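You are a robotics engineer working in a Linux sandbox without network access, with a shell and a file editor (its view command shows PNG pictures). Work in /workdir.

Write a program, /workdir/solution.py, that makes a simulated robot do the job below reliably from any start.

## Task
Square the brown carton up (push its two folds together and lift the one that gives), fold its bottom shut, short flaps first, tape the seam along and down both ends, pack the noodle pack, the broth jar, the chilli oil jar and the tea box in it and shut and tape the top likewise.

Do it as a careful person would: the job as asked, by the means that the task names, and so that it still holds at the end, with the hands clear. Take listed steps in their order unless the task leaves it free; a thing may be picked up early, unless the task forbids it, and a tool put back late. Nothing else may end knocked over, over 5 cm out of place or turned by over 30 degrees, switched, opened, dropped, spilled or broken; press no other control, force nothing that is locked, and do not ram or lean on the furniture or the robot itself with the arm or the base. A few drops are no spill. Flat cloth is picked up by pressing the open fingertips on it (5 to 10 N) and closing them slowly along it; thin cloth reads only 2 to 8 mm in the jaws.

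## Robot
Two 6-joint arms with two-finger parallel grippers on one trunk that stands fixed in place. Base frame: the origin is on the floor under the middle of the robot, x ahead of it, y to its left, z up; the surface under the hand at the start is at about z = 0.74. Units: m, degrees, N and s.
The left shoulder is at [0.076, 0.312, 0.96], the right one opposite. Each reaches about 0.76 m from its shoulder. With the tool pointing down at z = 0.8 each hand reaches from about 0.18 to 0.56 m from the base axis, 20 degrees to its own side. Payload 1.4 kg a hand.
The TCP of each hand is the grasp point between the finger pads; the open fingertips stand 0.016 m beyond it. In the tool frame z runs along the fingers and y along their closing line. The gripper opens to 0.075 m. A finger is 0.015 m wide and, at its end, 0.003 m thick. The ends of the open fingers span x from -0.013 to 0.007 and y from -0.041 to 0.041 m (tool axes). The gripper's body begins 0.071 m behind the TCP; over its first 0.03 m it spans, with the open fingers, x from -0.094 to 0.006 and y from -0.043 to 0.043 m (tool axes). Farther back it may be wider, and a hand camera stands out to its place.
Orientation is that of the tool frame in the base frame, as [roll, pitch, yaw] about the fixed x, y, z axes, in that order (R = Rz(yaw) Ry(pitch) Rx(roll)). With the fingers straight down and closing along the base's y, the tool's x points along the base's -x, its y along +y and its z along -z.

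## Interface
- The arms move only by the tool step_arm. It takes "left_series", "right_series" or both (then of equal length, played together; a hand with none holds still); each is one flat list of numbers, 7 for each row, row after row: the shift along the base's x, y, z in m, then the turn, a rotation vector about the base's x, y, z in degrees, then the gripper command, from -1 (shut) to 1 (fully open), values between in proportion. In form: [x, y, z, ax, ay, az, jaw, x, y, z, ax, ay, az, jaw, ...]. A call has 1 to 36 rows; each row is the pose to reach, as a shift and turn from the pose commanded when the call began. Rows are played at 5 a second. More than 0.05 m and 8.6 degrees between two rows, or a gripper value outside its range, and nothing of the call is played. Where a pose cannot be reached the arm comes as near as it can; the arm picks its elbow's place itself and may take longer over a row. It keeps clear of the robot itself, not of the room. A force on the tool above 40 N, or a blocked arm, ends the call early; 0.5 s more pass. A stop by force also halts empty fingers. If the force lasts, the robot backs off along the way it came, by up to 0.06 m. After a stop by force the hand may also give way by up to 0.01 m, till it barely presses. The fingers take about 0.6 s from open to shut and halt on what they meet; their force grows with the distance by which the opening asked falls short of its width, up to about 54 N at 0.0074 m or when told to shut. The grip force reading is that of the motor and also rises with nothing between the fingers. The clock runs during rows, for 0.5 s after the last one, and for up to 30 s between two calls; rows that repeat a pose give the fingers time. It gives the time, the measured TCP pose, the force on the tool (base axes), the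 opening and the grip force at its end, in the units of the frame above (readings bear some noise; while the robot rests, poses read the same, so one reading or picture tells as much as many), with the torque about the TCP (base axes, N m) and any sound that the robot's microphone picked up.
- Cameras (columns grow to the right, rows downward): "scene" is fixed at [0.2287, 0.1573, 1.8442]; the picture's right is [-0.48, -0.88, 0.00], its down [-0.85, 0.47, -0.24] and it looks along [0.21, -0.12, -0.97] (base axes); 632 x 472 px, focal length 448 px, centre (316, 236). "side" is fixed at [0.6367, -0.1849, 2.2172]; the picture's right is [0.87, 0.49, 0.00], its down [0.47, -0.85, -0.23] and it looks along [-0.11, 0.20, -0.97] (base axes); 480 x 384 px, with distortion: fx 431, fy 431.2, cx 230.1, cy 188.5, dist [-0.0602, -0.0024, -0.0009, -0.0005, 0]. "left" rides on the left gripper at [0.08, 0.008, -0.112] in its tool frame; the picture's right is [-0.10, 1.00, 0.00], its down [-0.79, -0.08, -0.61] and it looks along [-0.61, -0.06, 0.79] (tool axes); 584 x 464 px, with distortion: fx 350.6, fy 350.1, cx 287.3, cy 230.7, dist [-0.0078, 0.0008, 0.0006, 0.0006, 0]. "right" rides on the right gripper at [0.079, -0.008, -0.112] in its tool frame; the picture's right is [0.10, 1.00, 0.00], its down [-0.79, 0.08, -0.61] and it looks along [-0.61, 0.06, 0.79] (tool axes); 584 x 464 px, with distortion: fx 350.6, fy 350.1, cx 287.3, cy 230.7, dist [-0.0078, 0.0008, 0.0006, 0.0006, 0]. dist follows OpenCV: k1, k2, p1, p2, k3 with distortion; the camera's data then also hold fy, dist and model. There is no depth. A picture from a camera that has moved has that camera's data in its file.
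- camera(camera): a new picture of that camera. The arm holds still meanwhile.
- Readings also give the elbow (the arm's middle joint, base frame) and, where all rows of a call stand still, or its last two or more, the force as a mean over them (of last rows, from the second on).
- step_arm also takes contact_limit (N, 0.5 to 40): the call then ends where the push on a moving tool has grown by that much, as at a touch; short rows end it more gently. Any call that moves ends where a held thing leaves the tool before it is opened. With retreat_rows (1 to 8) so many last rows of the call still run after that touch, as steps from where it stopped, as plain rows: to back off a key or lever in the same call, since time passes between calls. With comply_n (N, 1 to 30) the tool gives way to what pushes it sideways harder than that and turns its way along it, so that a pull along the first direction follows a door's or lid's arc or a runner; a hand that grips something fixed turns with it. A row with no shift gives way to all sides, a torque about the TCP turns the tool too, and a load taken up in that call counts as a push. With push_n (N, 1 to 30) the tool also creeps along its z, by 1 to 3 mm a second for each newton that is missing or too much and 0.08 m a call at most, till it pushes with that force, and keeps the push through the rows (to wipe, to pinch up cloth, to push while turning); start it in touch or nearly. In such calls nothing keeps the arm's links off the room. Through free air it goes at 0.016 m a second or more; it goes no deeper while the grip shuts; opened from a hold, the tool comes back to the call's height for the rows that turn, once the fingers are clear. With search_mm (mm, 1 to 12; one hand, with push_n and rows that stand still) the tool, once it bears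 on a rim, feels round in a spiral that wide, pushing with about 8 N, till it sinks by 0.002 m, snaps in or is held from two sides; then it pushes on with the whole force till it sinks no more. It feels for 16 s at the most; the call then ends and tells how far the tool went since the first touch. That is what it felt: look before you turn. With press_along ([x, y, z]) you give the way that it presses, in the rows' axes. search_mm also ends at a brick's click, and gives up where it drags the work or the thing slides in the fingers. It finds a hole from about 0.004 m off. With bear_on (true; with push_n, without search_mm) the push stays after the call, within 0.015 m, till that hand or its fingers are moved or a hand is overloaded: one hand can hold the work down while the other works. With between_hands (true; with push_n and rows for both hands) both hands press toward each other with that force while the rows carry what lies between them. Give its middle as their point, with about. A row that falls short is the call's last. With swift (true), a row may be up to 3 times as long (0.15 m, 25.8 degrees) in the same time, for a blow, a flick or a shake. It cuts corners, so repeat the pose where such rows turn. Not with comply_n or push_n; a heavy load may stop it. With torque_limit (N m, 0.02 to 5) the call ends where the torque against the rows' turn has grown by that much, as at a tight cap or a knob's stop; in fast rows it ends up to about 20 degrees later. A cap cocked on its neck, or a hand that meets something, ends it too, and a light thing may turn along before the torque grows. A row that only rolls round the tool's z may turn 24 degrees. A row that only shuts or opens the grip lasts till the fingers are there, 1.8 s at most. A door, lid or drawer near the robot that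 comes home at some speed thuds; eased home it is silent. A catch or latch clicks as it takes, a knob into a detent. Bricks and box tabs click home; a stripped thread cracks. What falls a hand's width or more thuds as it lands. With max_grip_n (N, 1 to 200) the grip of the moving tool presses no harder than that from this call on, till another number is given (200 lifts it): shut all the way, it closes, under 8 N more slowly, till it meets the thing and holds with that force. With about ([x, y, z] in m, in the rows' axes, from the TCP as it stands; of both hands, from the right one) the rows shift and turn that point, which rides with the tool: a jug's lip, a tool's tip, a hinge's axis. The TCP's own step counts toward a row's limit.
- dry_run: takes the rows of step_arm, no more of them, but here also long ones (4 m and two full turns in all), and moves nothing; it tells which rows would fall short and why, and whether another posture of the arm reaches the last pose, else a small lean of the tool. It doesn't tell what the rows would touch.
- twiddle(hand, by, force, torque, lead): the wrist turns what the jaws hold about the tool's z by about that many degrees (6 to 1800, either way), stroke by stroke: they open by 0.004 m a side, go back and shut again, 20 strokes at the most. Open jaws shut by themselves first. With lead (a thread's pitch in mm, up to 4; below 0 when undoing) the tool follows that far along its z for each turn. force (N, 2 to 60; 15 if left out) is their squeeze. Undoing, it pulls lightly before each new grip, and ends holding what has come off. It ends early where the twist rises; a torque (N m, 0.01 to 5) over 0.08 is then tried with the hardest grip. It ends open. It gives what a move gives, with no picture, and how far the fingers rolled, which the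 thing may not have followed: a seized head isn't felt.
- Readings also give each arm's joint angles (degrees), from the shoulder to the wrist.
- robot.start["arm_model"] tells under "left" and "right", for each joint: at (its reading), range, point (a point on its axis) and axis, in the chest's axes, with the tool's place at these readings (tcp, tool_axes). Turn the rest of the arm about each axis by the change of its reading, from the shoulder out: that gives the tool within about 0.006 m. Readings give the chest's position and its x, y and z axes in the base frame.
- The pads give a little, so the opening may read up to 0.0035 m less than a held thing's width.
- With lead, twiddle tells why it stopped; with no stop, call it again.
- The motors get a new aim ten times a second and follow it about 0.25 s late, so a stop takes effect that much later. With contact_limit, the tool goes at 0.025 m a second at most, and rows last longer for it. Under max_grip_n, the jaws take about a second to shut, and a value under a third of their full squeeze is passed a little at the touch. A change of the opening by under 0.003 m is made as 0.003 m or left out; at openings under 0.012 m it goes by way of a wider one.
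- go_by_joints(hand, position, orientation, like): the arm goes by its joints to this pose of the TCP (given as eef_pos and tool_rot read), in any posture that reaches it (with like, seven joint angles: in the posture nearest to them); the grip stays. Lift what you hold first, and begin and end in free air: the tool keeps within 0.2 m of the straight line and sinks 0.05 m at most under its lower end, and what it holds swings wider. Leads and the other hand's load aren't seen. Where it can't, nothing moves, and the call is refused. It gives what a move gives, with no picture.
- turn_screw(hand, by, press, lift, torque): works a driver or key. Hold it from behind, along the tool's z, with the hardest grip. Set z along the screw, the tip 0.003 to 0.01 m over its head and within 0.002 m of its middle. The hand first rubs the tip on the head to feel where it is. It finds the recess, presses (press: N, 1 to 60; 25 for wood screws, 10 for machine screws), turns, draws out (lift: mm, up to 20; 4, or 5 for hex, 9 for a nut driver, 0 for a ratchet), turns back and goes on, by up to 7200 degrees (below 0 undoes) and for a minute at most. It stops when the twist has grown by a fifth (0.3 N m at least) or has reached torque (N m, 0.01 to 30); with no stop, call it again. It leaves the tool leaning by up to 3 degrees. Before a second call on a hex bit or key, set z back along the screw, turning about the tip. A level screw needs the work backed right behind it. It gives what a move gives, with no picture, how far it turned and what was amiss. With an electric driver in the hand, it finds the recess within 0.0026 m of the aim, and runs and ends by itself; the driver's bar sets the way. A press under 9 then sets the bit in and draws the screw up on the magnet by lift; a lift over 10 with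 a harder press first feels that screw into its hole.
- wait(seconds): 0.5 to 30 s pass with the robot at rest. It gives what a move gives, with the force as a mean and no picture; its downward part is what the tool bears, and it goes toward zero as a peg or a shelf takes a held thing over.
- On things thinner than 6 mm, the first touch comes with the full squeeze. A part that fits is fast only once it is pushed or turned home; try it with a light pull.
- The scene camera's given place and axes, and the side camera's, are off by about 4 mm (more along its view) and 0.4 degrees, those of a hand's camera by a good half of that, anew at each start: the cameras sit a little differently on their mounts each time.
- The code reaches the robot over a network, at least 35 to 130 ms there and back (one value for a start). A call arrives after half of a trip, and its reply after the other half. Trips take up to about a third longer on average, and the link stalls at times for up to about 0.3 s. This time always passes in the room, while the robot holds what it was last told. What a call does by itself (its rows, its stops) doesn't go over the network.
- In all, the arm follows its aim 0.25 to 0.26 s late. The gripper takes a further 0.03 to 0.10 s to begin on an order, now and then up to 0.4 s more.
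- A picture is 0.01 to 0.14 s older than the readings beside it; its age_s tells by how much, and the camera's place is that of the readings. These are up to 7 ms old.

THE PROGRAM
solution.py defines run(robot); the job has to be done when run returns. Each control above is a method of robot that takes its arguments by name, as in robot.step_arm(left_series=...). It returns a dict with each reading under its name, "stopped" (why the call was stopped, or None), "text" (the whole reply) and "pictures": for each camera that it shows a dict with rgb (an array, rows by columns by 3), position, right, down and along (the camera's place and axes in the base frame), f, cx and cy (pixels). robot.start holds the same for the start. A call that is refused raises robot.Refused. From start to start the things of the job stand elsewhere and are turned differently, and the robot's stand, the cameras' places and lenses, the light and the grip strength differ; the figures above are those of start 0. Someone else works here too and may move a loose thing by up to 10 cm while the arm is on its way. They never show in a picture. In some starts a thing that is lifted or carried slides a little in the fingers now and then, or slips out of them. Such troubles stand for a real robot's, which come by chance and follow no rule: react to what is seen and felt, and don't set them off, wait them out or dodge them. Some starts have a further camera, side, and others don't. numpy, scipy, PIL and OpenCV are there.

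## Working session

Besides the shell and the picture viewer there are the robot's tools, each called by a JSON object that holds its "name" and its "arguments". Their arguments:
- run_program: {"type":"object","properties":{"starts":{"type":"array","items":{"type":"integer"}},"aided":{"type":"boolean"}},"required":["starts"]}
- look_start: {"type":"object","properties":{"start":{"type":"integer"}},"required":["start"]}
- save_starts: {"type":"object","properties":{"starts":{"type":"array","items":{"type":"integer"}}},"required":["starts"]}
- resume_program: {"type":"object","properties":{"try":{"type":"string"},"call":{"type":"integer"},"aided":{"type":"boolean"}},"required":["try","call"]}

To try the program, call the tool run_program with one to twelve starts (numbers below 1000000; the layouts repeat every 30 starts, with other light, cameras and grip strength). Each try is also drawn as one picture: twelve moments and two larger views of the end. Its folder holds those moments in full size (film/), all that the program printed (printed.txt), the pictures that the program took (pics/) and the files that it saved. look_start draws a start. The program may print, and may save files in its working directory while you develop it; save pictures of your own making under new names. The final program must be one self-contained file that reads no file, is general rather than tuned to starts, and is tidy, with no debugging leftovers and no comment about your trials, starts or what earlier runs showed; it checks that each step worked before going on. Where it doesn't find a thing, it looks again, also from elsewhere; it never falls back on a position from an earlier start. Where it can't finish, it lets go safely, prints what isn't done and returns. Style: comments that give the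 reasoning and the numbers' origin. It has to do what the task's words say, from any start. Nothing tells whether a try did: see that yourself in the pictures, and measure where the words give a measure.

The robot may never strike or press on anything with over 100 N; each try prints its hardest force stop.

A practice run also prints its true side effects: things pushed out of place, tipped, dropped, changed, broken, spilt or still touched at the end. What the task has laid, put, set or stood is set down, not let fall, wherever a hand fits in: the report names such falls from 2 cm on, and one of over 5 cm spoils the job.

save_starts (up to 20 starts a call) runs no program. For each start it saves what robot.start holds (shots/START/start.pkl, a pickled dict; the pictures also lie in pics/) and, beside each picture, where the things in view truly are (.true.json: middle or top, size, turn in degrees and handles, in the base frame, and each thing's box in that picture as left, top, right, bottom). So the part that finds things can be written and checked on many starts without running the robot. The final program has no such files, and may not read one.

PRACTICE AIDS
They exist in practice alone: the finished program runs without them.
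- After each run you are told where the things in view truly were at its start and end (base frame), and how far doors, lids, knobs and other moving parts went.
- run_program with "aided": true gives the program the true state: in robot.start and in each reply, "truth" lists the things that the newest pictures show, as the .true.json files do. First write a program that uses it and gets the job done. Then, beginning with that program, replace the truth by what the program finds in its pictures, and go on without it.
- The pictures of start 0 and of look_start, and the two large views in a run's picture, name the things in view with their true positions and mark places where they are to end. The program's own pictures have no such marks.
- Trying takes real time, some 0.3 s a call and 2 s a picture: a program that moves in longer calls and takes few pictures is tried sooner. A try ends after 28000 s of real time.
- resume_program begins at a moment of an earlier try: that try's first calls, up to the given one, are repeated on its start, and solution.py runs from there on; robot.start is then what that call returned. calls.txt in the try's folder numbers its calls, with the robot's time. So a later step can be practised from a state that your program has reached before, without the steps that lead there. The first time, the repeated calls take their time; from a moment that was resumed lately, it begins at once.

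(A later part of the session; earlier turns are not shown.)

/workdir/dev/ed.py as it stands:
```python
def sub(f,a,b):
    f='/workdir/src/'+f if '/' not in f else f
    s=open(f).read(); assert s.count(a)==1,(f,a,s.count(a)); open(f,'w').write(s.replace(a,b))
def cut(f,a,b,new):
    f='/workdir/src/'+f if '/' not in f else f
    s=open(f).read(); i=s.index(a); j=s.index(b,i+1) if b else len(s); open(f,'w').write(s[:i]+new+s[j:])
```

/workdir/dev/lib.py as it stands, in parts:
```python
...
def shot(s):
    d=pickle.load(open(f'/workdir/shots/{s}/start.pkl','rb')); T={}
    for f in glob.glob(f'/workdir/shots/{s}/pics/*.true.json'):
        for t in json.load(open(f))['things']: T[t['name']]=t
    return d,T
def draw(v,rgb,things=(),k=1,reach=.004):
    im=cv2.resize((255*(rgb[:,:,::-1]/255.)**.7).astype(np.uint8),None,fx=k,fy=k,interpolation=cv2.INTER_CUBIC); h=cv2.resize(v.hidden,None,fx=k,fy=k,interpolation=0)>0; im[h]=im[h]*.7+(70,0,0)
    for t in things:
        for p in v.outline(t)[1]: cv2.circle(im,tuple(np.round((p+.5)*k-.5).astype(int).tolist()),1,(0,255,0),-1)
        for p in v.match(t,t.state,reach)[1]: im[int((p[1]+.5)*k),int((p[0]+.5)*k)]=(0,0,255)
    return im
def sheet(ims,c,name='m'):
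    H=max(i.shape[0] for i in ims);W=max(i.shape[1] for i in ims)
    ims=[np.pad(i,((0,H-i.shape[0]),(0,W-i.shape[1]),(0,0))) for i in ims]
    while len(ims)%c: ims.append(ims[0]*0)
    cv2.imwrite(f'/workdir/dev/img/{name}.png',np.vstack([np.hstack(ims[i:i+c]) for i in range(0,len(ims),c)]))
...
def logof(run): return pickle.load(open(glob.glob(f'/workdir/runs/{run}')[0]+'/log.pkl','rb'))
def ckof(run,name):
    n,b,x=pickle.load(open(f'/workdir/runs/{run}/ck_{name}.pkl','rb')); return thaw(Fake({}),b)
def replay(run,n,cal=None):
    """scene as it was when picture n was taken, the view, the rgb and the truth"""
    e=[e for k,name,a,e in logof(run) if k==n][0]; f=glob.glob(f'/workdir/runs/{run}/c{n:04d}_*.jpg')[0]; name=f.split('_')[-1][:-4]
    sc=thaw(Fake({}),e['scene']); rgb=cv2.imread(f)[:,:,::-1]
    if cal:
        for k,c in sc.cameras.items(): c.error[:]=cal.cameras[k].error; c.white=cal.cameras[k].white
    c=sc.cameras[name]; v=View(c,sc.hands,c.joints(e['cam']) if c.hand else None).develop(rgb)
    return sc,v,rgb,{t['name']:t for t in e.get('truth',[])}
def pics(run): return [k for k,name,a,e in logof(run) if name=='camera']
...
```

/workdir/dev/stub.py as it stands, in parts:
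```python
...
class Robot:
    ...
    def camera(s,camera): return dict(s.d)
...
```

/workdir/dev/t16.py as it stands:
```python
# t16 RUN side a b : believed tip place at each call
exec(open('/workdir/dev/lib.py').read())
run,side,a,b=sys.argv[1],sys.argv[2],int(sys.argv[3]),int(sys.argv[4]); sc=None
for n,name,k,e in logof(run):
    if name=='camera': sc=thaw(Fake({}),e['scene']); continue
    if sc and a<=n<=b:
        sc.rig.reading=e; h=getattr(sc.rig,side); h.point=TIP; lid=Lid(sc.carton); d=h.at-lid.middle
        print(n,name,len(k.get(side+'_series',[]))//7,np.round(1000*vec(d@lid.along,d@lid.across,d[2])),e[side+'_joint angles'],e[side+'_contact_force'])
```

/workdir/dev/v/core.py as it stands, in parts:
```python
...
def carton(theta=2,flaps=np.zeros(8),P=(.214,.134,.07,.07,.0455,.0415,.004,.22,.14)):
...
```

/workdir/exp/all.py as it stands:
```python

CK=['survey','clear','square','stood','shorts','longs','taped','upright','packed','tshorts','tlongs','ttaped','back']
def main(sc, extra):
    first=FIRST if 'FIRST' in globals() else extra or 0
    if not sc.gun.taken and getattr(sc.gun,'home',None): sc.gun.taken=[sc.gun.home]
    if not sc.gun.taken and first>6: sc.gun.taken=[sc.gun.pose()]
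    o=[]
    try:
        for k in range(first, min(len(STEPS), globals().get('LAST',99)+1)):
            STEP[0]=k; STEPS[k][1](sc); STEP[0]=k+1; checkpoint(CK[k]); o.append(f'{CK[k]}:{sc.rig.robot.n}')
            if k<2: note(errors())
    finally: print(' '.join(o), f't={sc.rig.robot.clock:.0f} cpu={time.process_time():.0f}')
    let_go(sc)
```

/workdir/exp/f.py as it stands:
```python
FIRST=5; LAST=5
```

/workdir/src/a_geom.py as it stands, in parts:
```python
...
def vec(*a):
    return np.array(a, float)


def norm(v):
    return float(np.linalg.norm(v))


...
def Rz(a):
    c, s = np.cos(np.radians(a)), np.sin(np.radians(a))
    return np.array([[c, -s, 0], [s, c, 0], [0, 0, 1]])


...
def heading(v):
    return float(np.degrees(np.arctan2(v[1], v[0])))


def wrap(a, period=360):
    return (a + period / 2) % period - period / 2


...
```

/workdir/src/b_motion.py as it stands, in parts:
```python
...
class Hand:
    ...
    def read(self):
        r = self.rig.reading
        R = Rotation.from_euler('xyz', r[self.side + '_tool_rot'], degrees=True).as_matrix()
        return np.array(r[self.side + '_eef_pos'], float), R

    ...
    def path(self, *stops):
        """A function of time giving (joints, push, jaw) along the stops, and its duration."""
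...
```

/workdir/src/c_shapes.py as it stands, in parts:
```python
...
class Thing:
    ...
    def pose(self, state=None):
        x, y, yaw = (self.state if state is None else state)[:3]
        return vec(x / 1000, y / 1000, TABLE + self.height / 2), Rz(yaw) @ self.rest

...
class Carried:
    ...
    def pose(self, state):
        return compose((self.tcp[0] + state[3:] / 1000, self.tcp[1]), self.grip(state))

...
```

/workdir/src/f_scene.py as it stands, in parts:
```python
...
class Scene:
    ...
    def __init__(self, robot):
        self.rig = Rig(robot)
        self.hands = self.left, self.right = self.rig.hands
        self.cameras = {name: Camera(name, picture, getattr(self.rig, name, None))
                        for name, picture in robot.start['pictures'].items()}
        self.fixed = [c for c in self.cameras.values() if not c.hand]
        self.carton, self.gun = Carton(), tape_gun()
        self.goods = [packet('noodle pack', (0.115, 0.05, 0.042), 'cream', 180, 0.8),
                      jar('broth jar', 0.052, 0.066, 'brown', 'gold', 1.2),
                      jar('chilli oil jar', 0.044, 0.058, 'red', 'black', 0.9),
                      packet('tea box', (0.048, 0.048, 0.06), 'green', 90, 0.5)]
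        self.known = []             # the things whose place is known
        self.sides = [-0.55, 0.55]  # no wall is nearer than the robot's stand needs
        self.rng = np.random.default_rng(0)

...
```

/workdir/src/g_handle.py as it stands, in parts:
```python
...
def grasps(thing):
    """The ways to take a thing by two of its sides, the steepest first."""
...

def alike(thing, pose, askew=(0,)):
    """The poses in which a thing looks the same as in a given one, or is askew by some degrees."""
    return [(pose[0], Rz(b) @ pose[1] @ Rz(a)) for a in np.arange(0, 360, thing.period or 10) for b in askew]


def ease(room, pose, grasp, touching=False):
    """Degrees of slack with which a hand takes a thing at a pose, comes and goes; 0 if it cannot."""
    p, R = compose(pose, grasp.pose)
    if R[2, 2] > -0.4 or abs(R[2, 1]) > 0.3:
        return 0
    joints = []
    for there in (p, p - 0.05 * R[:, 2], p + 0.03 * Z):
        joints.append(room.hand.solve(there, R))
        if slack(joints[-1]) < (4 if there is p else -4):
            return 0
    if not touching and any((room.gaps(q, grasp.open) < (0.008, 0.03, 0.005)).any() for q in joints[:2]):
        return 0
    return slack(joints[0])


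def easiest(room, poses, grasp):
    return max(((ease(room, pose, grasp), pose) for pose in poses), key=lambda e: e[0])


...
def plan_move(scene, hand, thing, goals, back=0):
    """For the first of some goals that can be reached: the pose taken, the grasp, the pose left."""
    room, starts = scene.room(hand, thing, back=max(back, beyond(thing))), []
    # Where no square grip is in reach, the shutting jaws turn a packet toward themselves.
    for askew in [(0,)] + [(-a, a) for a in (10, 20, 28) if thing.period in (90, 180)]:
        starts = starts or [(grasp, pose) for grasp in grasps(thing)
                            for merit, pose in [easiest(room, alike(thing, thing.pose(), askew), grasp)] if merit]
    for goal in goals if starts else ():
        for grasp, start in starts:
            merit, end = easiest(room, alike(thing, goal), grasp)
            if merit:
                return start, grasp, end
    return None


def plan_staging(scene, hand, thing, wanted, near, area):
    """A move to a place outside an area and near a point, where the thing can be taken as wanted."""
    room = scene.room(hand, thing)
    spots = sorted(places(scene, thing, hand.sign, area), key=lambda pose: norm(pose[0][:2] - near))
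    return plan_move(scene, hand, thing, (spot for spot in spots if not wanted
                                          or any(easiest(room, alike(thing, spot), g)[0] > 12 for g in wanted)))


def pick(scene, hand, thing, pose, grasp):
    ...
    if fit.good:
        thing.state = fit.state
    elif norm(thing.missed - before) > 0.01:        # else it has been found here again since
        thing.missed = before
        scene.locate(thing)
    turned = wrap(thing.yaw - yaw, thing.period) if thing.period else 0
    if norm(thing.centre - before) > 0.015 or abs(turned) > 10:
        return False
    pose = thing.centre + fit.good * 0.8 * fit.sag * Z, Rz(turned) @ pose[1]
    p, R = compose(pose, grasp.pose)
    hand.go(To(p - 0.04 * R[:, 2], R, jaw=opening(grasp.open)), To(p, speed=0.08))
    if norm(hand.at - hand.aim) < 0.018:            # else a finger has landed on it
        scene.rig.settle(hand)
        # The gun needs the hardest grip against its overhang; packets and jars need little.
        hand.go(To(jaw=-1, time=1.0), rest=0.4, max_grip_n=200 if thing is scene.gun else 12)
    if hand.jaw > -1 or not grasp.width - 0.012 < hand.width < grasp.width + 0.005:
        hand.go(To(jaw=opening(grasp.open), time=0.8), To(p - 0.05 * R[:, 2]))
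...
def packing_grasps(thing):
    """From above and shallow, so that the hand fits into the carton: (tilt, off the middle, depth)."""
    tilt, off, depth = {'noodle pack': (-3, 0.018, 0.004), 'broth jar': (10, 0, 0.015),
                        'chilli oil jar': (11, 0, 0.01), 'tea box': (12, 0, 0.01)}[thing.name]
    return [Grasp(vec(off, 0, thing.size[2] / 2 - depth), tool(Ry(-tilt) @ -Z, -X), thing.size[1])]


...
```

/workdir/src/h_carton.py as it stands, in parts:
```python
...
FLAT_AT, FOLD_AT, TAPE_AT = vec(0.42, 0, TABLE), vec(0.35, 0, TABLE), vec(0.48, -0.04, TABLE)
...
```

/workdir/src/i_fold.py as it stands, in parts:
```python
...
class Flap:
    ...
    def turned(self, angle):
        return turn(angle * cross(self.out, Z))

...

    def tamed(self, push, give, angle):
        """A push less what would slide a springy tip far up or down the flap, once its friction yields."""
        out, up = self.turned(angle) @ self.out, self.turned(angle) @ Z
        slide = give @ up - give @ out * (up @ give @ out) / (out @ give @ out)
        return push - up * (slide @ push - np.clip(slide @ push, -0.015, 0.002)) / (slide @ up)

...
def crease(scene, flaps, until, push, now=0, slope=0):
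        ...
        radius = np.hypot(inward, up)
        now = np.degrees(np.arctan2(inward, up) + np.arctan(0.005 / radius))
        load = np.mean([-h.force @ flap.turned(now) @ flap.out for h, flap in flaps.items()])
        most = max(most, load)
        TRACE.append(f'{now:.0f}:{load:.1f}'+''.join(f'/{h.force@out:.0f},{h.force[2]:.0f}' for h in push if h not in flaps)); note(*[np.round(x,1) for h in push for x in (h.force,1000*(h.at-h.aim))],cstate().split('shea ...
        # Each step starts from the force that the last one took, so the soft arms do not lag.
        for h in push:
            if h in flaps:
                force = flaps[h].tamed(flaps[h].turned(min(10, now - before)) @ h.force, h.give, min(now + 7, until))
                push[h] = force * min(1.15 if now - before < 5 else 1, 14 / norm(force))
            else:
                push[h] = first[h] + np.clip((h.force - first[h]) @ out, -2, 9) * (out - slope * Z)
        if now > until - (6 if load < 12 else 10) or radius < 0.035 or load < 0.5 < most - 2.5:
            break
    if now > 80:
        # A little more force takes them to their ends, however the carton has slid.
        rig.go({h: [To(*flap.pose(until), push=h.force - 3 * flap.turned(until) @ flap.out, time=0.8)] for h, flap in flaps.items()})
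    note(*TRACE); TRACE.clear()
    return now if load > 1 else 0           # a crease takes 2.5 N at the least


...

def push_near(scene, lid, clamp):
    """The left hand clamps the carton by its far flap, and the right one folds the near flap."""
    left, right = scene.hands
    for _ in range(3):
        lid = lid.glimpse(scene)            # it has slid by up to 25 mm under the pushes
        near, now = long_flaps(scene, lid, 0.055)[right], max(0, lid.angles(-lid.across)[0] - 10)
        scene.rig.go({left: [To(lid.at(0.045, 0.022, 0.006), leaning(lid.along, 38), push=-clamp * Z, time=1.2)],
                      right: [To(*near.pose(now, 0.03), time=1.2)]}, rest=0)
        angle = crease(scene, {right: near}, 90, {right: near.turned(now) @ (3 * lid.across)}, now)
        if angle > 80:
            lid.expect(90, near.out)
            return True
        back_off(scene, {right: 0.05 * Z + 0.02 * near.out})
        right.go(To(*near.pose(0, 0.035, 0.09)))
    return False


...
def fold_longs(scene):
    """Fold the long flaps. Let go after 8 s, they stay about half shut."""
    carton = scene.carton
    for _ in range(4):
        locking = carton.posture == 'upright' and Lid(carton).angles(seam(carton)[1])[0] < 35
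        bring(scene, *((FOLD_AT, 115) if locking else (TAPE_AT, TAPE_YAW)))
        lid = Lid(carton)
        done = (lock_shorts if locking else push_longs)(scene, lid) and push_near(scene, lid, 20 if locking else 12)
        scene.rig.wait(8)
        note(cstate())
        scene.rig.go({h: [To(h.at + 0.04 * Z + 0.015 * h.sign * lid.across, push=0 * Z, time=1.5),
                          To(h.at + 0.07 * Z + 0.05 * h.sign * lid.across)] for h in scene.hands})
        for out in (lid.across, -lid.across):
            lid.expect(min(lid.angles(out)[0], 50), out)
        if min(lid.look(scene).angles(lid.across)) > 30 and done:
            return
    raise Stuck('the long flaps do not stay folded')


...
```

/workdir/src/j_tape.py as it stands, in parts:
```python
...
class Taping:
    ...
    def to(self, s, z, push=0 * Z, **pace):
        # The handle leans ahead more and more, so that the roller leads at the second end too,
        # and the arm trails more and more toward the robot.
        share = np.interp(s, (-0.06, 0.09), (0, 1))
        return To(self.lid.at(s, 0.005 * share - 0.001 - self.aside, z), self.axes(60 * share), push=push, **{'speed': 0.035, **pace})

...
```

```bash
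cd /workdir
python3 - <<'EOF'
exec(open('/workdir/dev/lib.py').read())
last=None
for n,name,k,e in logof('085_start1'):
    for t in e.get('truth',[]):
        if 'noodle' in t['name'] and (last is None or norm(np.array(t['centre'])-last)>.004):
            last=np.array(t['centre']); print(n,name,t['centre'],t['yaw'],t['tilt'],e['left_eef_pos'],e['left_width'])
EOF
dev/tp 085 | cut -c1-210 | sed -E 's/ [0-9]+,-?[0-9]+,-[345][0-9]\([^)]*\)//g'
```

```text
1 step_arm [0.727, 0.392, 0.761] 137.0 0 [0.2974, 0.3931, 1.0291] 0.075
366 step_arm [0.743, 0.381, 0.761] 128.0 0 [0.6956, 0.4022, 0.7506] 0.075
367 step_arm [0.747, 0.376, 0.761] 126.0 0 [0.7055, 0.4006, 0.7644] 0.075
369 step_arm [0.765, 0.361, 0.761] 121.0 0 [0.7024, 0.3947, 0.7596] 0.0
085_start0 (roller -2 aside -2.7) (255) [-5 3 0] -120,3,-56(-4,-4;-0) -119,4,-6R(-3,-5;2) -64,4,21RR(-2,-1;5) 96,3,16RRR(-1,0;3) 126,5,-9R(0,-2;6) 128,7,-54R(0,-2;10) 125,10,-51 SNAP(0,-4;12
  (roller -8 aside -3.8) (788) [-4 -1 0] -121,2,-36(-6,-7;-8) -120,2,-9RR SNAP(-6,-8;-7) -66,7,22RR(-4,-4;1) 95,4,17RRR(-4,-1;-4) 127,8,-7R(-2,-3;5) 128,8,-41RR SNAP(-1,-3;5) 127,11,-36R SNAP(-2,-4;8) cut True 
085_start1 (roller 2 aside 4.7) (280) [-2 2 1] -123,-4,-55(3,-2;-3) -122,-4,-8R(2,-2;-6) -70,-4,19RR(3,0;-4) 97,-3,15RRRR(3,3;-4) 127,1,-7R(4,1;4) 128,-0,-55R(4,1;3) 126,4,-47 SNAP(4,-1;8) cut 
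085_start10 (roller 0 aside -0.9) (276) [-4 4 1] -120,2,-56(-2,-6;-2) -119,0,-9R(-2,-7;-1) -62,2,22RR(0,-2;3) 96,4,15RRRR(0,1;4) 127,5,-7R(1,-4;7) 128,5,-53R(2,-2;10) 125,7,-50 SNAP(1,-4;10) 
  (roller 1 aside 0.0) (693) [-4 2 0] -122,2,-33R(-1,-7;1) -122,1,-6R(-1,-7;0) -62,3,22RR(1,-4;3) 97,1,16RRRR(1,0;2) 126,2,-9R(2,-4;5) 127,3,-43RR SNAP(3,-3;7) 125,5,-37R SNAP(2,-5;9) cut True =True 1.0  
085_start11 (roller -8 aside -7.6) (289) [-1 2 0] -119,8,-55(-7,-7;-2) -118,9,-5R(-6,-7;2) -65,9,23RR(-6,-3;2) 97,7,13RRR(-8,4;-4) 130,12,-8R(-7,2;6) 131,11,-58R(-7,3;5) 128,13,-49 SNAP(-6,0;
  (roller -13 aside -8.6) (662) [-1 4 -1] -119,7,-35R(-7,-8;-5) -118,7,-7R SNAP(-7,-8;-4) -65,11,22RR(-7,-4;1) 97,6,12RRR(-10,5;-8) 129,13,-5R(-9,2;1) 129,12,-40R(-8,3;3) 128,15,-33R(-8,1;5) 126,17,-34R(-8,0;8)
085_start14 (roller -4 aside 0.0) (293) [-4 0 2] -122,-0,-55(-8,0;-5) -122,-0,-7R(-8,-1;-5) -64,-1,17RR(-7,2;-4) 97,5,16RRRR(-7,2;1) 125,1,-8R(-6,0;0) 126,2,-56R(-6,0;0) 124,6,-52 SNAP(-6,0;4)
  (roller -8 aside -3.4) (616) [-1 -1 1] -124,2,-35R(-8,-2;-6) -123,-1,-10R(-8,-2;-9) -63,2,17RR(-7,1;-5) 98,7,16RRRR(-7,1;-1) 124,5,-8R(-7,-1;-2) 124,6,-41RR SNAP(-6,0;3) 123,10,-35R SNAP(-6,-1;4) cut True =Tr
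085_start6 (roller 3 aside -0.3) (265) [-2 0 0] -122,2,-53(-1,-3;2) -121,2,-6R(-1,-3;2) -63,-1,19RR(0,1;3) 93,-1,18RRRR(-1,0;-1) 123,0,-9R(0,-4;3) 124,2,-57R(1,-3;7) 120,3,-53 SNAP(1,-4;7) cut
  (roller -0 aside -1.8) (629) [-2 2 -1] -120,-0,-36R(-2,-2;-4) -119,-1,-6R(-2,-2;-4) -60,0,17RR(0,2;1) 93,-1,16RRRR(-2,0;-5) 124,2,-8R(-1,-3;1) 125,4,-43RR SNAP(1,-2;6) 123,7,-37R SNAP(0,-2;8) cut True =True 1
085_start7 (roller 5 aside 3.7) (253) [-5 3 -2] -124,-4,-54(-1,-1;-4) -123,-4,-7R(0,-1;-4) -65,-4,19RR(0,1;-1) 97,-1,18RRRR(0,-1;-0) 123,-3,-6R(0,-3;-2) 124,0,-56R(0,-3;4) 12
  (roller 2 aside 0.0) (587) [-5 3 -3] -124,-3,-36R(0,-2;-2) -123,-5,-10R(0,-3;-4) -64,-0,19RRR(2,0;3) 96,2,18RRRR(1,-2;4) 123,2,-5R(2,-4;7) 124,3,-38RR SNAP(1,-4;8) 122,7,-35R SNAP(2,-4;13) cut True =True 1.0 
085_start9 (roller -1 aside 3.4) (296) [-4 3 -1] -125,-6,-57(6,-3;-5) -125,-3,-9R(7,-2;-2) -71,0,24RR(8,-6;3) 93,-3,20RRR(5,-4;-1) 125,-1,-8R(7,-9;4) 126,-1,-56R(7,-7;6) 123,
  (roller 4 aside 5.9) (656) [-1 0 -1] -124,-8,-28R(8,-3;-5) -124,-8,-1R(8,-4;-5) -63,-7,19RR(10,0;-1) 95,-8,17RRRR(7,-1;-5) 122,-6,-3R(8,-5;-0) 123,-3,-41RR SNAP(8,-4;2) 121,1,-35RR SNAP(9,-5;7) cut True =True
```

```bash
cd /workdir && python3 - <<'EOF'
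import sys; sys.path.insert(0,'/workdir/dev')
from ed import *
sub('j_tape.py','''        # and the arm trails more and more toward the robot.''','''        # and on the flaps the arm trails more and more toward the robot.''')
sub('j_tape.py','0.005 * share - 0.001 - self.aside','0.004 * share * (z > 0) - 0.001 - self.aside')
EOF
ls shots | tr '\n' ' '; python3 - <<'EOF'
exec(open('/workdir/dev/lib.py').read())
sc=ckof('085_start1','upright'); t=sc.goods[0]; print(t.state)
plan=plan_staging(sc,sc.left,t,packing_grasps(t),vec(.3,.45),[])
print(plan[0][0],heading(plan[0][1][:,0]),plan[1].pose[0],plan[1].pose[1][:,2])
ims=[]
for n in pics('085_start1'):
    if 357<n<380:
        s,v,rgb,T=replay('085_start1',n); print(n,v.camera.name,np.round(s.goods[0].state))
        if v.camera.name=='left': ims.append(draw(v,rgb,[s.goods[0]]))
sheet(ims[:2],2)
for s in range(30):
    d,T=shot(s); o=''
    for k in ('noodle pack','tea box','broth jar','chilli oil jar'):
        if k in T:
            c=T[k]['centre']; r=np.hypot(c[0]-.06,abs(c[1])-.3)
            if r>.62: o+=f" {k[:3]} {c[0]:.2f},{c[1]:.2f} r{r:.2f} off{wrap(T[k]['yaw']-np.degrees(np.arctan2(c[1]-.3,c[0]-.06)),180 if k[0]=='n' else 90):.0f}"
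    if o: print(s,o)
EOF
```

```text
0 1 10 11 12 13 14 15 16 17 18 19 2 20 21 22 23 24 25 26 27 28 29 3 30 31 32 33 4 5 50 55 6 60 62 7 8 80 9 90 [732.435 392.319 136.921]
[0.732 0.392 0.761] -23.07904311751711 [-0.04   0.     0.011] [ 0.766  0.    -0.643]
358 side [732. 392. 137.]
359 scene [732. 392. 137.]
365 left [732. 392. 137.]
371 scene [736. 387. 137.]
372 side [736. 387. 137.]
375 left [736. 387. 137.]
376 scene [775. 358. 119.]
377 side [775. 358. 119.]
0  tea 0.74,0.30 r0.68 off8 chi 0.68,-0.18 r0.63 off26
1  noo 0.73,0.39 r0.67 off-51
3  chi 0.69,-0.00 r0.70 off8
5  chi 0.68,-0.18 r0.64 off35
8  tea 0.64,0.06 r0.63 off43 bro 0.71,-0.30 r0.65 off42
11  bro 0.70,-0.09 r0.67 off-21
12  tea 0.69,0.24 r0.63 off27 chi 0.69,-0.34 r0.63 off-25
13  chi 0.71,-0.14 r0.67 off-8
14  chi 0.66,-0.10 r0.63 off-10
15  bro 0.68,0.01 r0.68 off-0
18  bro 0.67,-0.14 r0.63 off-40
25  chi 0.66,-0.09 r0.64 off-36
26  chi 0.68,-0.07 r0.66 off43
27  chi 0.76,-0.26 r0.70 off24
28  bro 0.69,-0.14 r0.65 off-38 chi 0.72,-0.06 r0.70 off14
29  chi 0.68,-0.16 r0.63 off-12
```

View /workdir/dev/img/m.png

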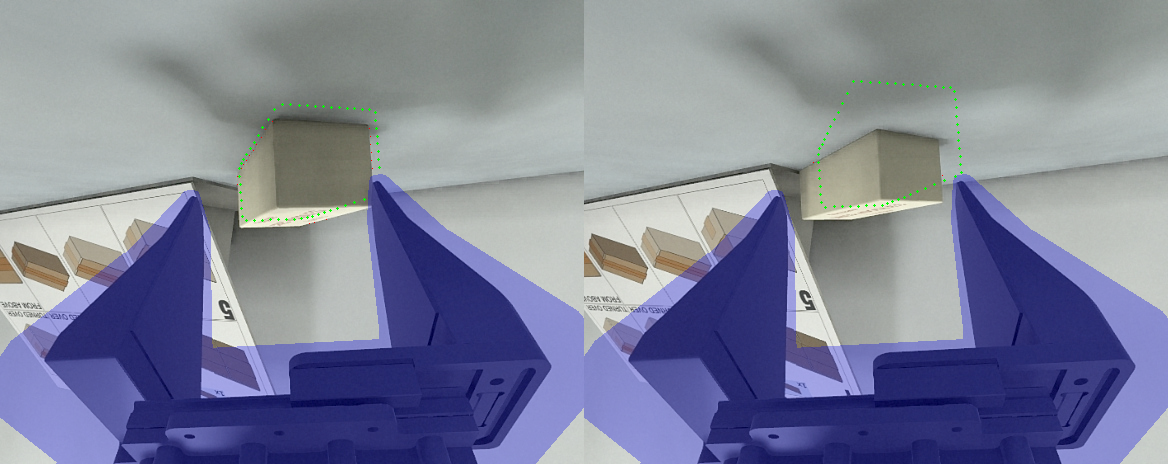

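```bash
cd /workdir && python3 - <<'EOF'
import sys; sys.path.insert(0,'/workdir/dev')
from ed import *
f='g_handle.py'
cut(f,'def alike','def ease','''def alike(thing, pose):
    """The poses in which a thing looks the same as in a given one."""
    return [(pose[0], pose[1] @ Rz(a)) for a in np.arange(0, 360, thing.period or 10)]


def turned_at(grasp, poses, angles):
    """Poses turned on the table about the place where a grasp holds them."""
    return [(p + R @ grasp.pose[0] - Rz(a) @ R @ grasp.pose[0], Rz(a) @ R) for p, R in poses for a in angles]


''')
sub(f,'''        starts = starts or [(grasp, pose) for grasp in grasps(thing)
                            for merit, pose in [easiest(room, alike(thing, thing.pose(), askew), grasp)] if merit]''','''        starts = starts or [(grasp, pose) for grasp in grasps(thing) for merit, pose
                            in [easiest(room, turned_at(grasp, alike(thing, thing.pose()), askew), grasp)] if merit]''')
sub(f,'''    pose = thing.centre + fit.good * 0.8 * fit.sag * Z, Rz(turned) @ pose[1]''','''    pose = pose[0] + thing.centre - before + fit.good * 0.8 * fit.sag * Z, Rz(turned) @ pose[1]''')
sub(f,'for a in (10, 20, 28) if','for a in (10, 15, 20, 24, 28) if')
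EOF
python3 - <<'EOF'
exec(open('/workdir/dev/lib.py').read())
sc=ckof('085_start1','upright'); t=sc.goods[0]; print(t.state, sc.sides)
for st in ([732,392,137],[727,392,137],[775,358,119],[740,420,137],[700,450,120],[760,300,40]):
    t.state=np.array(st,float); t0=time.time()
    plan=plan_staging(sc,sc.left,t,packing_grasps(t),vec(.3,.45),[])
    print(st,plan and (plan[0][0],round(wrap(heading(plan[0][1][:,0])-t.yaw,180)),plan[1].pose[0],plan[1].pose[1][:,2]),round(time.time()-t0,1))
EOF
cat src/k_pack.py
```

```text
[732.435 392.319 136.921] [-0.55, 0.55]
[732, 392, 137] (array([0.739, 0.404, 0.761]), 20, array([-0.04 ,  0.   ,  0.011]), array([ 0.766,  0.   , -0.643])) 0.7
[727, 392, 137] (array([0.729, 0.396, 0.761]), 20, array([-0.013, -0.   ,  0.01 ]), array([ 0.788,  0.   , -0.616])) 0.7
[775, 358, 119] None 0.7
[740, 420, 137] None 0.7
[700, 450, 120] None 0.7
[760, 300, 40] (array([0.767, 0.288, 0.761]), -20, array([-0.04 ,  0.   ,  0.011]), array([ 0.766,  0.   , -0.643])) 0.7


# ---------------------------------------------------------------- packing

# Each thing's place along and across the seam (m), its heading from the seam's, and by how many
# degrees the hand leans it toward the robot. The hands then pass walls and neighbours by 6 mm.
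SLOTS = {'noodle pack': (0.016, 0.033, 180, 19), 'broth jar': (-0.077, 0, 0, 0),
         'chilli oil jar': (-0.021, -0.037, -90, 0), 'tea box': (0.039, -0.032, -90, 0)}
FLOOR = TABLE + 0.01                # two layers of card that lie loosely


def slot(carton, thing, leant=True):
    """A thing's pose in the carton; leant, it stands on its near lower edge."""
    along, across = seam(carton)
    s, l, yaw, lean = SLOTS[thing.name]
    R = Rz(heading(along) + yaw)
    edge = -thing.size[1] / 2 * across - thing.size[2] / 2 * Z
    tip = turn(-lean * leant * along)
    return level(carton.centre + s * along + l * across, FLOOR + thing.size[2] / 2) + edge - tip @ edge, tip @ R


def lower_in(scene, hand, thing):
    """Set what the hand holds into its slot; False, and out again, if it meets something on the way."""
    carton, hand.point = scene.carton, TCP
    over = (HINGE[0] + FLAP + 0.025 + carton.centre[2] - FLOOR) * Z
    p, R = compose(slot(carton, thing), inverse(thing.grip))
    scene.reach({hand: (p + over, R)})
    before = carton.centre
    with contextlib.suppress(Lost):
        scene.locate(carton)
    note('moved', 1000*(carton.centre-before), cstate())
    if norm(carton.centre - before) > 0.015:
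        return False
    p, R = compose(slot(carton, thing), inverse(thing.grip))
    # In steps of 3 cm, a hand that lands on an edge presses with 12 N at the most.
    for k in np.linspace(1, 0.05, 7):
        hand.go(To(p + k * over, R, speed=0.06))
        if not hand.holds:
            raise Slipped
        note(thing.name, np.round(1000*(hand.at-hand.aim)), hand.width, cstate().split('shear')[-1], itemerr(hand))
        if hand.at[2] - hand.aim[2] > 0.012:
            hand.go(To(p + over, speed=0.08))
            return False
        if k > 0.8:
            scene.rig.settle(hand)
    release(scene, hand, slot(carton, thing), thing.size[1] + 0.009)
    note('released', np.round(1000*(hand.at-p)), hand.width, cstate().split('shear')[-1])
    hand.go(To(p - 0.025 * R[:, 2] * vec(0, 0, 1) - 0.012 * R[:, 2] * vec(1, 1, 0), speed=0.04), To(p + over - 0.02 * Z, speed=0.08))
    return True


def in_slot(scene, thing):
    """Whether something other than the carton's floor shows where a thing should stand."""
    span = np.linspace(-0.3, 0.3, 5)
    points = placed([block(span, span, (0.5,)) * thing.size], *slot(scene.carton, thing, False))[0]
    names = scene.sight(points[:, None], 0.4)[1]
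    note('in slot', thing.name, np.mean(names == NAMES.index('card')))
    return np.mean(names == NAMES.index('card')) < 0.75


def pack(scene):
    for thing in scene.goods:
        hand = hand_for(scene, thing)
        if thing not in scene.known:
            continue

        def step():
            if hand.held and norm(level(scene.carton.centre - FOLD_AT)) > 0.04:
                put_aside(scene, hand, vec(0.32, 0.4 * hand.sign))          # both hands have to fetch the carton
            if not hand.held:
                bring(scene, FOLD_AT, 90)
                scene.rest()
                area = [Solid(block((0.2, 0.5), (-0.2, 0.2), (0.6, 0.9)))]
                if not take(scene, hand, thing, packing_grasps(thing), vec(0.32, 0.3 * hand.sign), area):
                    return False
            watch(scene)
            if norm(level(scene.carton.centre - FOLD_AT)) > 0.04 or not lower_in(scene, hand, thing):
                return False
            scene.known.remove(thing)
            scene.rest(hand)
            if not in_slot(scene, thing):
                raise Lost(f'the {thing.name} is not in the carton')
            return True
        retrying(scene, hand, thing, step)
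        checkpoint(thing.name[:3])
    note(packed())
```

```bash
cd /workdir && echo "FIRST=8; LAST=8" > exp/f.py && ./mk all.py,f.py 085_start1 upright | tail -2; cat > dev/fl <<'EOF'
#!/bin/bash
# fl run from to : traces of the folding
W=200 /workdir/dev/nt $1 $2 $3 | grep -vE '^\[|heel|bar \||hop' | sed -E 's/\/-?[0-9]+,-?[0-9]+//g; s/ (bb|fb|lb|rb)=90//g; s/(upright|bottom up) (\[[^,]*,[^,]*,[^,]*),[^]]*\]/\2]/; s/\|[lr] .*//; s/shear [0-9]+ //; s/, 0.(748|89[67])\]/]/' | cut -c1-${W:-130}
EOF
chmod +x dev/fl; dev/fl 085_start0 tshorts tlongs
```

```text
resume 085_start11 370
resume 085_start14 367
085_start0
== tshorts call 503 t=940 cpu=42
(505) [354, 1, -90] in [0.357, -0.005] -90.0 lt=63 rt=62 
(516) [349, 3, -63] in [0.353, -0.002] -62.0 lt=63 rt=62 
(521) [349, 3, -63] in [0.353, -0.002] -62.0 lt=63 rt=97
(522) [349, 3, -63] in [0.353, -0.002] -62.0 lt=98 rt=105
7:5.6 9:6.8 13:8.4 21:9.3 24:8.9 33:8.8 47:6.9
(530) far 47 
(530) [349, 3, -63] in [0.353, -0.002] -62.0 ft=50 lt=101 rt=105
(531) [349, 3, -63] in [0.351, -0.003] -61.0 ft=48 lt=85 rt=105
61:7.0 70:8.1 89:7.7
(536) far 89 
(536) [349, 3, -63] in [0.341, -0.003] -57.0 ft=90 lt=90 rt=105
glimpse (542) [336, 3, -57] ft=90 lt=90 rt=90 
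11:1.6 13:2.8
glimpse (551) [337, 3, -57] ft=90 lt=90 rt=90 
11:-0.1 9:1.7
glimpse (560) [337, 3, -57] ft=90 lt=90 rt=90 
12:2.8 13:4.3
(568) [337, 3, -57] ft=90 lt=90 rt=90
(571) [336, 3, -57] in [0.341, -0.002] -57.0 ft=51 lt=85 rt=88 
(573) [336, 3, -57] in [0.341, -0.002] -57.0 ft=51 lt=85 rt=88 
(584) [481, -38, -30] in [0.486, -0.042] -30.0 ft=51 lt=85 rt=88 
45:-1.2 52:0.5 58:2.4 65:3.9 76:4.2 85:5.2
glimpse (598) [481, -37, -31] in [0.487, -0.041] -30.0 ft=90 lt=90 rt=90 
14:1.9 25:3.1 34:4.8 53:4.0
glimpse (609) [478, -12, -25] in [0.484, -0.017] -25.0 ft=90 lt=90 rt=90 
13:3.6 25:3.7 32:5.9
glimpse (618) [471, 3, -24] in [0.477, -0.001] -23.0 ft=90 lt=90 rt=90 
15:2.8 24:4.8 34:5.9 53:5.2
(627) [471, 3, -24] in [0.478, 0.018] -19.0 ft=90 lt=90 rt=90
(630) [472, 22, -19] in [0.478, 0.018] -19.0 ft=51 lt=85 rt=88 
(632) [472, 22, -19] in [0.478, 0.018] -19.0 ft=51 lt=85 rt=88 
(640) [480, -42, -31] ft=51 lt=85 rt=88 
41:0.2 51:1.5 55:3.7 68:3.6 79:3.4 82:5.0 88:5.5
glimpse (657) [480, -41, -32] in [0.486, -0.046] -31.0 ft=90 lt=90 rt=90 
13:2.9 25:4.0 34:5.7 55:3.3
glimpse (667) [480, -17, -26] in [0.486, -0.022] -26.0 bt=3 ft=90 lt=90 rt=90 
14:3.2 24:5.1 37:5.5 58:4.1
glimpse (677) [481, 6, -21] in [0.487, 0.002] -21.0 bt=3 ft=90 lt=90 rt=90 
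14:2.7 26:3.7 38:4.3 60:3.7
(686) [481, 6, -21] in [0.486, 0.023] -16.0 bt=4 ft=90 lt=90 rt=90
(689) [480, 25, -17] in [0.486, 0.023] -16.0 bt=4 ft=51 lt=85 rt=88 
(691) [480, 25, -17] in [0.486, 0.023] -16.0 bt=4 ft=51 lt=85 rt=88 
(700) [477, -38, -31] in [0.482, -0.042] -30.0 bt=4 ft=51 lt=85 rt=88 
40:0.8 51:2.1 54:4.1 66:3.3 74:3.1 81:3.8 83:4.3 87:4.4
glimpse (718) [477, -37, -31] in [0.483, -0.04] -31.0 bt=4 ft=90 lt=90 rt=90 
13:4.5 24:5.0 33:7.7 47:8.3 63:8.7 84:7.3
(728) [477, -37, -31] bt=90 ft=90 lt=90 rt=90
(731) [466, -23, -29] in [0.472, -0.027] -29.0 bt=52 ft=53 lt=88 rt=89 
```

```bash
cd /workdir && sed -n '/^(536) upright/,/^(568)/p' runs/085_start0/notes.txt | sed -E 's/ (bb|fb|lb|rb)=90//g; s/ +/ /g' | cut -c1-150; python3 dev/t16.py 085_start0 right 540 548 | cut -c1-60; dev/fl 085_start6 tshorts tlongs | sed -n '6,30p'
```

```text
(536) upright [349, 3, -63, 90, 90, 90, 90, 90, 3, 62, 2, 61] shear 92 in [0.341, -0.003, 0.748] -57.0 ft=90 lt=90 rt=105
glimpse (542) upright [336, 3, -57, 90, 90, 90, 90, 90, 90, 90, 2, 90] shear 92 ft=90 lt=90 rt=90 sup 0.95 n275
[1.8 0.9 1.7] [-2.3 -2.9 -5.5] 92 bt=11 ft=90 lt=90 rt=90
[3. 1.5 1.9] [-11.4 -11.6 -16.9] 92 bt=12 ft=90 lt=90 rt=90
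11:1.6 13:2.8
glimpse (551) upright [337, 3, -57, 90, 90, 90, 90, 90, 90, 90, 2, 90] shear 92 ft=90 lt=90 rt=90 sup 0.95 n277
[ 0.8 -0.3 3.3] [-3.5 -3. -8. ] 92 bt=11 ft=90 lt=90 rt=90
[2.2 0.6 3.1] [-12.1 -14.3 -19.3] 92 bt=10 ft=90 lt=90 rt=90
11:-0.1 9:1.7
glimpse (560) upright [337, 3, -57, 90, 90, 90, 90, 90, 90, 90, 2, 90] shear 92 ft=90 lt=90 rt=90 sup 0.96 n281
[2.4 1.8 0.6] [-1.2 -3.8 -4.2] 92 bt=12 ft=90 lt=90 rt=90
[4. 2.2 0.9] [-12.6 -9.5 -16. ] 92 bt=14 ft=90 lt=90 rt=90
12:2.8 13:4.3
(568) upright [337, 3, -57, 90, 90, 90, 90, 90, 90, 90, 2, 90] shear 92 ft=90 lt=90 rt=90
540 step_arm 3 [  22. -106.   58.] [72.8, -12.3, 0.0, 151.4,
543 step_arm 6 [  16. -115.   57.] [71.4, -16.6, 0.0, 155.3,
544 step_arm 3 [ 16. -99.  53.] [68.3, -12.2, 0.0, 153.1, -1
545 step_arm 3 [ 19. -97.  57.] [68.6, -12.5, 0.0, 153.0, -1
546 step_arm 4 [ 18. -80.  51.] [62.5, -8.9, 0.0, 148.8, -12
547 step_arm 3 [ 15. -82.  37.] [59.3, -6.2, 0.0, 145.8, -6.
548 step_arm 7 [  13. -100.   92.] [62.3, -20.5, 0.0, 145.8,
(494) [351, 0, -63] in [0.348, 0.0] -63.0 lt=96 rt=104
4:5.5 7:7.0 10:8.5 20:8.3 20:7.5 32:7.4 40:6.8 50:6.0
(503) far 50 
(503) [351, 0, -63] in [0.348, 0.0] -63.0 ft=53 lt=98 rt=104
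(504) [351, 0, -63] in [0.347, -0.001] -63.0 ft=52 lt=85 rt=104
62:6.0 70:6.6 82:7.0 90:9.4
(510) far 90 
(510) [351, 0, -63] in [0.339, 0.0] -59.0 ft=90 lt=90 rt=104
glimpse (515) [341, 2, -60] in [0.339, 0.0] -59.0 ft=90 lt=90 rt=90 
10:2.5 12:5.1
glimpse (523) [341, 2, -60] in [0.339, 0.0] -59.0 ft=90 lt=90 rt=90 
12:2.6 15:5.6 17:7.3
glimpse (533) [341, 2, -60] in [0.339, 0.0] -59.0 ft=90 lt=90 rt=90 
12:3.9 17:6.0 18:8.2
(542) [341, 2, -60] in [0.339, 0.0] -59.0 bt=3 ft=90 lt=90 rt=90
(545) [339, 5, -60] in [0.337, 0.004] -59.0 bt=3 ft=51 lt=85 rt=88 
(547) [339, 5, -60] in [0.337, 0.004] -59.0 bt=3 ft=51 lt=85 rt=88 
(555) [481, -39, -32] in [0.48, -0.039] -31.0 bt=3 ft=51 lt=85 rt=88 
42:0.2 51:1.7 55:3.9 65:5.1 82:3.6 87:3.9
glimpse (571) [480, -37, -32] in [0.48, -0.038] -31.0 bt=3 ft=90 lt=90 rt=90 
16:2.5 27:4.5 39:6.2 53:6.9 67:7.8 87:6.5
(582) [480, -37, -32] in [0.47, -0.031] -31.0 bt=90 ft=90 lt=90 rt=90
(585) [471, -30, -32] bt=52 ft=53 lt=88 rt=88 
```

```bash
cd /workdir && python3 - <<'EOF'
import sys; sys.path.insert(0,'/workdir/dev')
from ed import *
f='i_fold.py'
sub(f,'''    def tamed(self, push, give, angle):
        """A push less what would slide a springy tip far up or down the flap, once its friction yields."""''','''    def tamed(self, push, give, angle, radius):
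        """A push less what would slide a springy tip far up or down the flap, once its friction yields.

        A tip that has slid toward the hinge, where it lacks lever, may be pushed up the harder.
        """''')
sub(f,'np.clip(slide @ push, -0.015, 0.002)','np.clip(slide @ push, -0.015, max(0.002, 0.028 - radius / 2))')
sub(f,'h.give, min(now + 7, until))','h.give, min(now + 7, until), radius)')
sub(f,'radius < 0.035','radius < 0.025')
sub(f,'near.turned(now) @ (3 * lid.across)}','near.turned(now) @ lid.across * (3 if now else 5.5)}')
sub(f,'push_near(scene, lid, 20 if locking else 12)','push_near(scene, lid)')
sub(f,'def push_near(scene, lid, clamp):','def push_near(scene, lid):')
sub(f,'''    left, right = scene.hands
    for _ in range(3):
        lid = lid.glimpse''','''    left, right = scene.hands
    clamp = 20 if scene.carton.posture == 'upright' else 12     # bottom up, it stands on its open flaps
    for _ in range(3):
        lid = lid.glimpse''')
sub(f,'((FOLD_AT, 115) if','((FOLD_AT + 0.012 * X, 115) if')
EOF
grep -E "^(33[0-9]|34[0-9]|35[0-7])\b" runs/085_start1/calls.txt | cut -c1-60 | tr '\n' ';'; echo; W=110 dev/nt 085_start1 taped upright; python3 - <<'EOF'
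exec(open('/workdir/dev/lib.py').read())
for n,name,k,e in logof('085_start1'):
    if 345<=n<=349: print(n,name,len(k.get('left_series',[]))//7,e['left_eef_pos'],e['left_joint angles'],e['left_elbow'],e['left_contact_force'],[l for l in e['text'].split('\n') if 'leant' in l])
sc=ckof('085_start1','taped'); print([(t.name,np.round(t.state[:3])) for t in sc.known])
EOF
```

```text
330 632.9 s step_arm;331 634.7 s step_arm;332 636.5 s step_arm;333 636.6 s camera;334 636.7 s camera;335 637.2 s camera;336 643.4 s step_arm;337 647.2 s step_arm;338 648.4 s step_arm;339 649.6 s step_arm;340 652.0 s step_arm;341 657.9 s step_arm;342 660.0 s step_arm;343 660.1 s camera;344 660.2 s camera;345 660.5 s camera;346 660.6 s camera;347 660.8 s camera;348 665.6 s step_arm;349 666.8 s step_arm;350 668.0 s step_arm;351 669.1 s step_arm;352 671.6 s step_arm;353 678.3 s step_arm;354 680.2 s step_arm;355 680.4 s camera;356 680.5 s camera;357 680.7 s camera;
085_start1
== taped call 302 t=584 cpu=35
gauge [0.6 0.121 0.484 0. 0. 0. ] 1.0 17 [1.384 1.432 1.114 0. 0. 0. ]
(318) bottom up [473, -50, -30, 90, 90, 90, 90, 90, 0, 0, 0, 0] shear 92 in [0.473, -0.05, 0.896] -30.0 bb=91 
(326) bottom up [354, -1, -77, 90, 90, 90, 90, 90, 0, 0, 0, 0] shear 92 in [0.354, 0.003, 0.896] -77.0 bb=90 f
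(334) bottom up [348, -4, -90, 90, 90, 90, 90, 90, 0, 0, 0, 0] shear 92 in [0.348, 0.0, 0.896] -90.0 bb=90 fb=
sight side 1.0
(344) lying [353, 6, -91, 90, 90, 90, 90, 90, 0, 0, 0, 0] shear 92 bb=90 fb=90 lb=97 rb=98 
sight side 1.0
face lying -0.1727503 -0.18533984 0.0
(347) lying [353, 6, -91, 90, 90, 90, 90, 90, 0, 0, 0, 0] shear 92 bb=90 fb=90 lb=97 rb=98 
(356) upright [355, 1, -88, 90, 90, 90, 90, 90, 0, 0, 0, 0] shear 92 in [0.353, 0.0, 0.748] -88.0 bb=90 fb=90 
sight side 1.0
face upright -0.1727503 -0.55829287 1.0
085_start10
== taped call 302 t=595 cpu=41
gauge [-1.134 -0.016 -1.301 0. 0. 0. ] 0.94 16 [1.409 1.441 1.148 0. 0. 0. ]
(320) bottom up [475, -39, -28, 90, 90, 90, 90, 90, 0, 0, 0, 0] shear 87 in [0.474, -0.04, 0.896] -28.0 bb=91 
(328) bottom up [350, 3, -90, 90, 90, 90, 90, 90, 0, 0, 0, 0] shear 87 in [0.351, 0.002, 0.896] -89.0 bb=91 fb
sight left 0.9166666666666666
(343) lying [348, 6, -89, 90, 90, 90, 90, 90, 0, 0, 0, 0] shear 87 in [0.308, 0.002, 0.813] -89.0 bb=91 fb=90 
sight left 1.0
face lying -0.045778565 -0.10278466 0.08333333333333333
(351) lying [346, 1, -89, 90, 90, 90, 90, 90, 0, 0, 0, 0] shear 87 in [0.308, 0.002, 0.813] -89.0 bb=91 lb=98 
(359) upright [351, 3, -91, 90, 90, 90, 90, 90, 0, 0, 0, 0] shear 87 in [0.351, 0.004, 0.748] -91.0 bb=90 fb=9
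sight left 0.8333333333333334
face upright -0.045778565 -0.6487717 0.9
085_start11
== taped call 311 t=621 cpu=35
gauge [0.347 0.005 1.301 0. 0. 0. ] 1.0 13 [1.4 1.302 0.826 0. 0. 0. ]
(344) bottom up [469, -46, -29, 90, 90, 90, 90, 90, 0, 0, 0, 0] shear 92 in [0.469, -0.047, 0.896] -28.0 bb=91
(350) bottom up [350, 2, -89, 90, 90, 90, 90, 90, 0, 0, 0, 0] shear 92 in [0.348, -0.002, 0.896] -89.0 bb=90 f
sight side 1.0
(359) lying [348, 2, -90, 90, 90, 90, 90, 90, 0, 0, 0, 0] shear 92 bb=90 fb=90 lb=97 
sight side 1.0
face lying -0.19829902 -0.2266559 0.0
(362) lying [348, 2, -90, 90, 90, 90, 90, 90, 0, 0, 0, 0] shear 92 bb=90 fb=90 lb=97 
(369) upright [345, 0, -89, 90, 90, 90, 90, 90, 0, 0, 0, 0] shear 92 in [0.343, -0.003, 0.748] -88.0 bb=90 fb=
sight side 1.0
face upright -0.19829902 -0.79023373 0.5833333333333334
085_start14
== taped call 317 t=664 cpu=39
gauge [-1.979 -0.2 -0.373 0. 0. 0. ] 0.52 28 [1.252 0.923 0.385 0. 0. 0. ]
(337) bottom up [474, -44, -31, 90, 90, 90, 90, 90, 0, 0, 0, 0] shear 92 in [0.471, -0.048, 0.896] -30.0 bb=91
(344) bottom up [353, -2, -93, 90, 90, 90, 90, 90, 0, 0, 0, 0] shear 92 in [0.35, -0.006, 0.896] -91.0 bb=90 f
sight scene 1.0
(354) lying [352, -1, -91, 90, 90, 90, 90, 90, 0, 0, 0, 0] shear 92 in [0.308, -0.007, 0.813] -91.0 bb=90 fb=9
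sight scene 1.0
face lying -0.15267363 -0.18403631 0.0
(357) lying [352, -1, -91, 90, 90, 90, 90, 90, 0, 0, 0, 0] shear 92 in [0.308, -0.007, 0.813] -91.0 bb=90 fb=9
(366) upright [351, -3, -88, 90, 90, 90, 90, 90, 0, 0, 0, 0] shear 92 in [0.347, -0.006, 0.748] -87.0 bb=90 fb
sight scene 0.9166666666666666
face upright -0.15267363 -0.7200732 0.36363636363636365Traceback (most recent call last):
  File "<stdin>", line 3, in <module>
KeyError: 'left_eef_pos'
```

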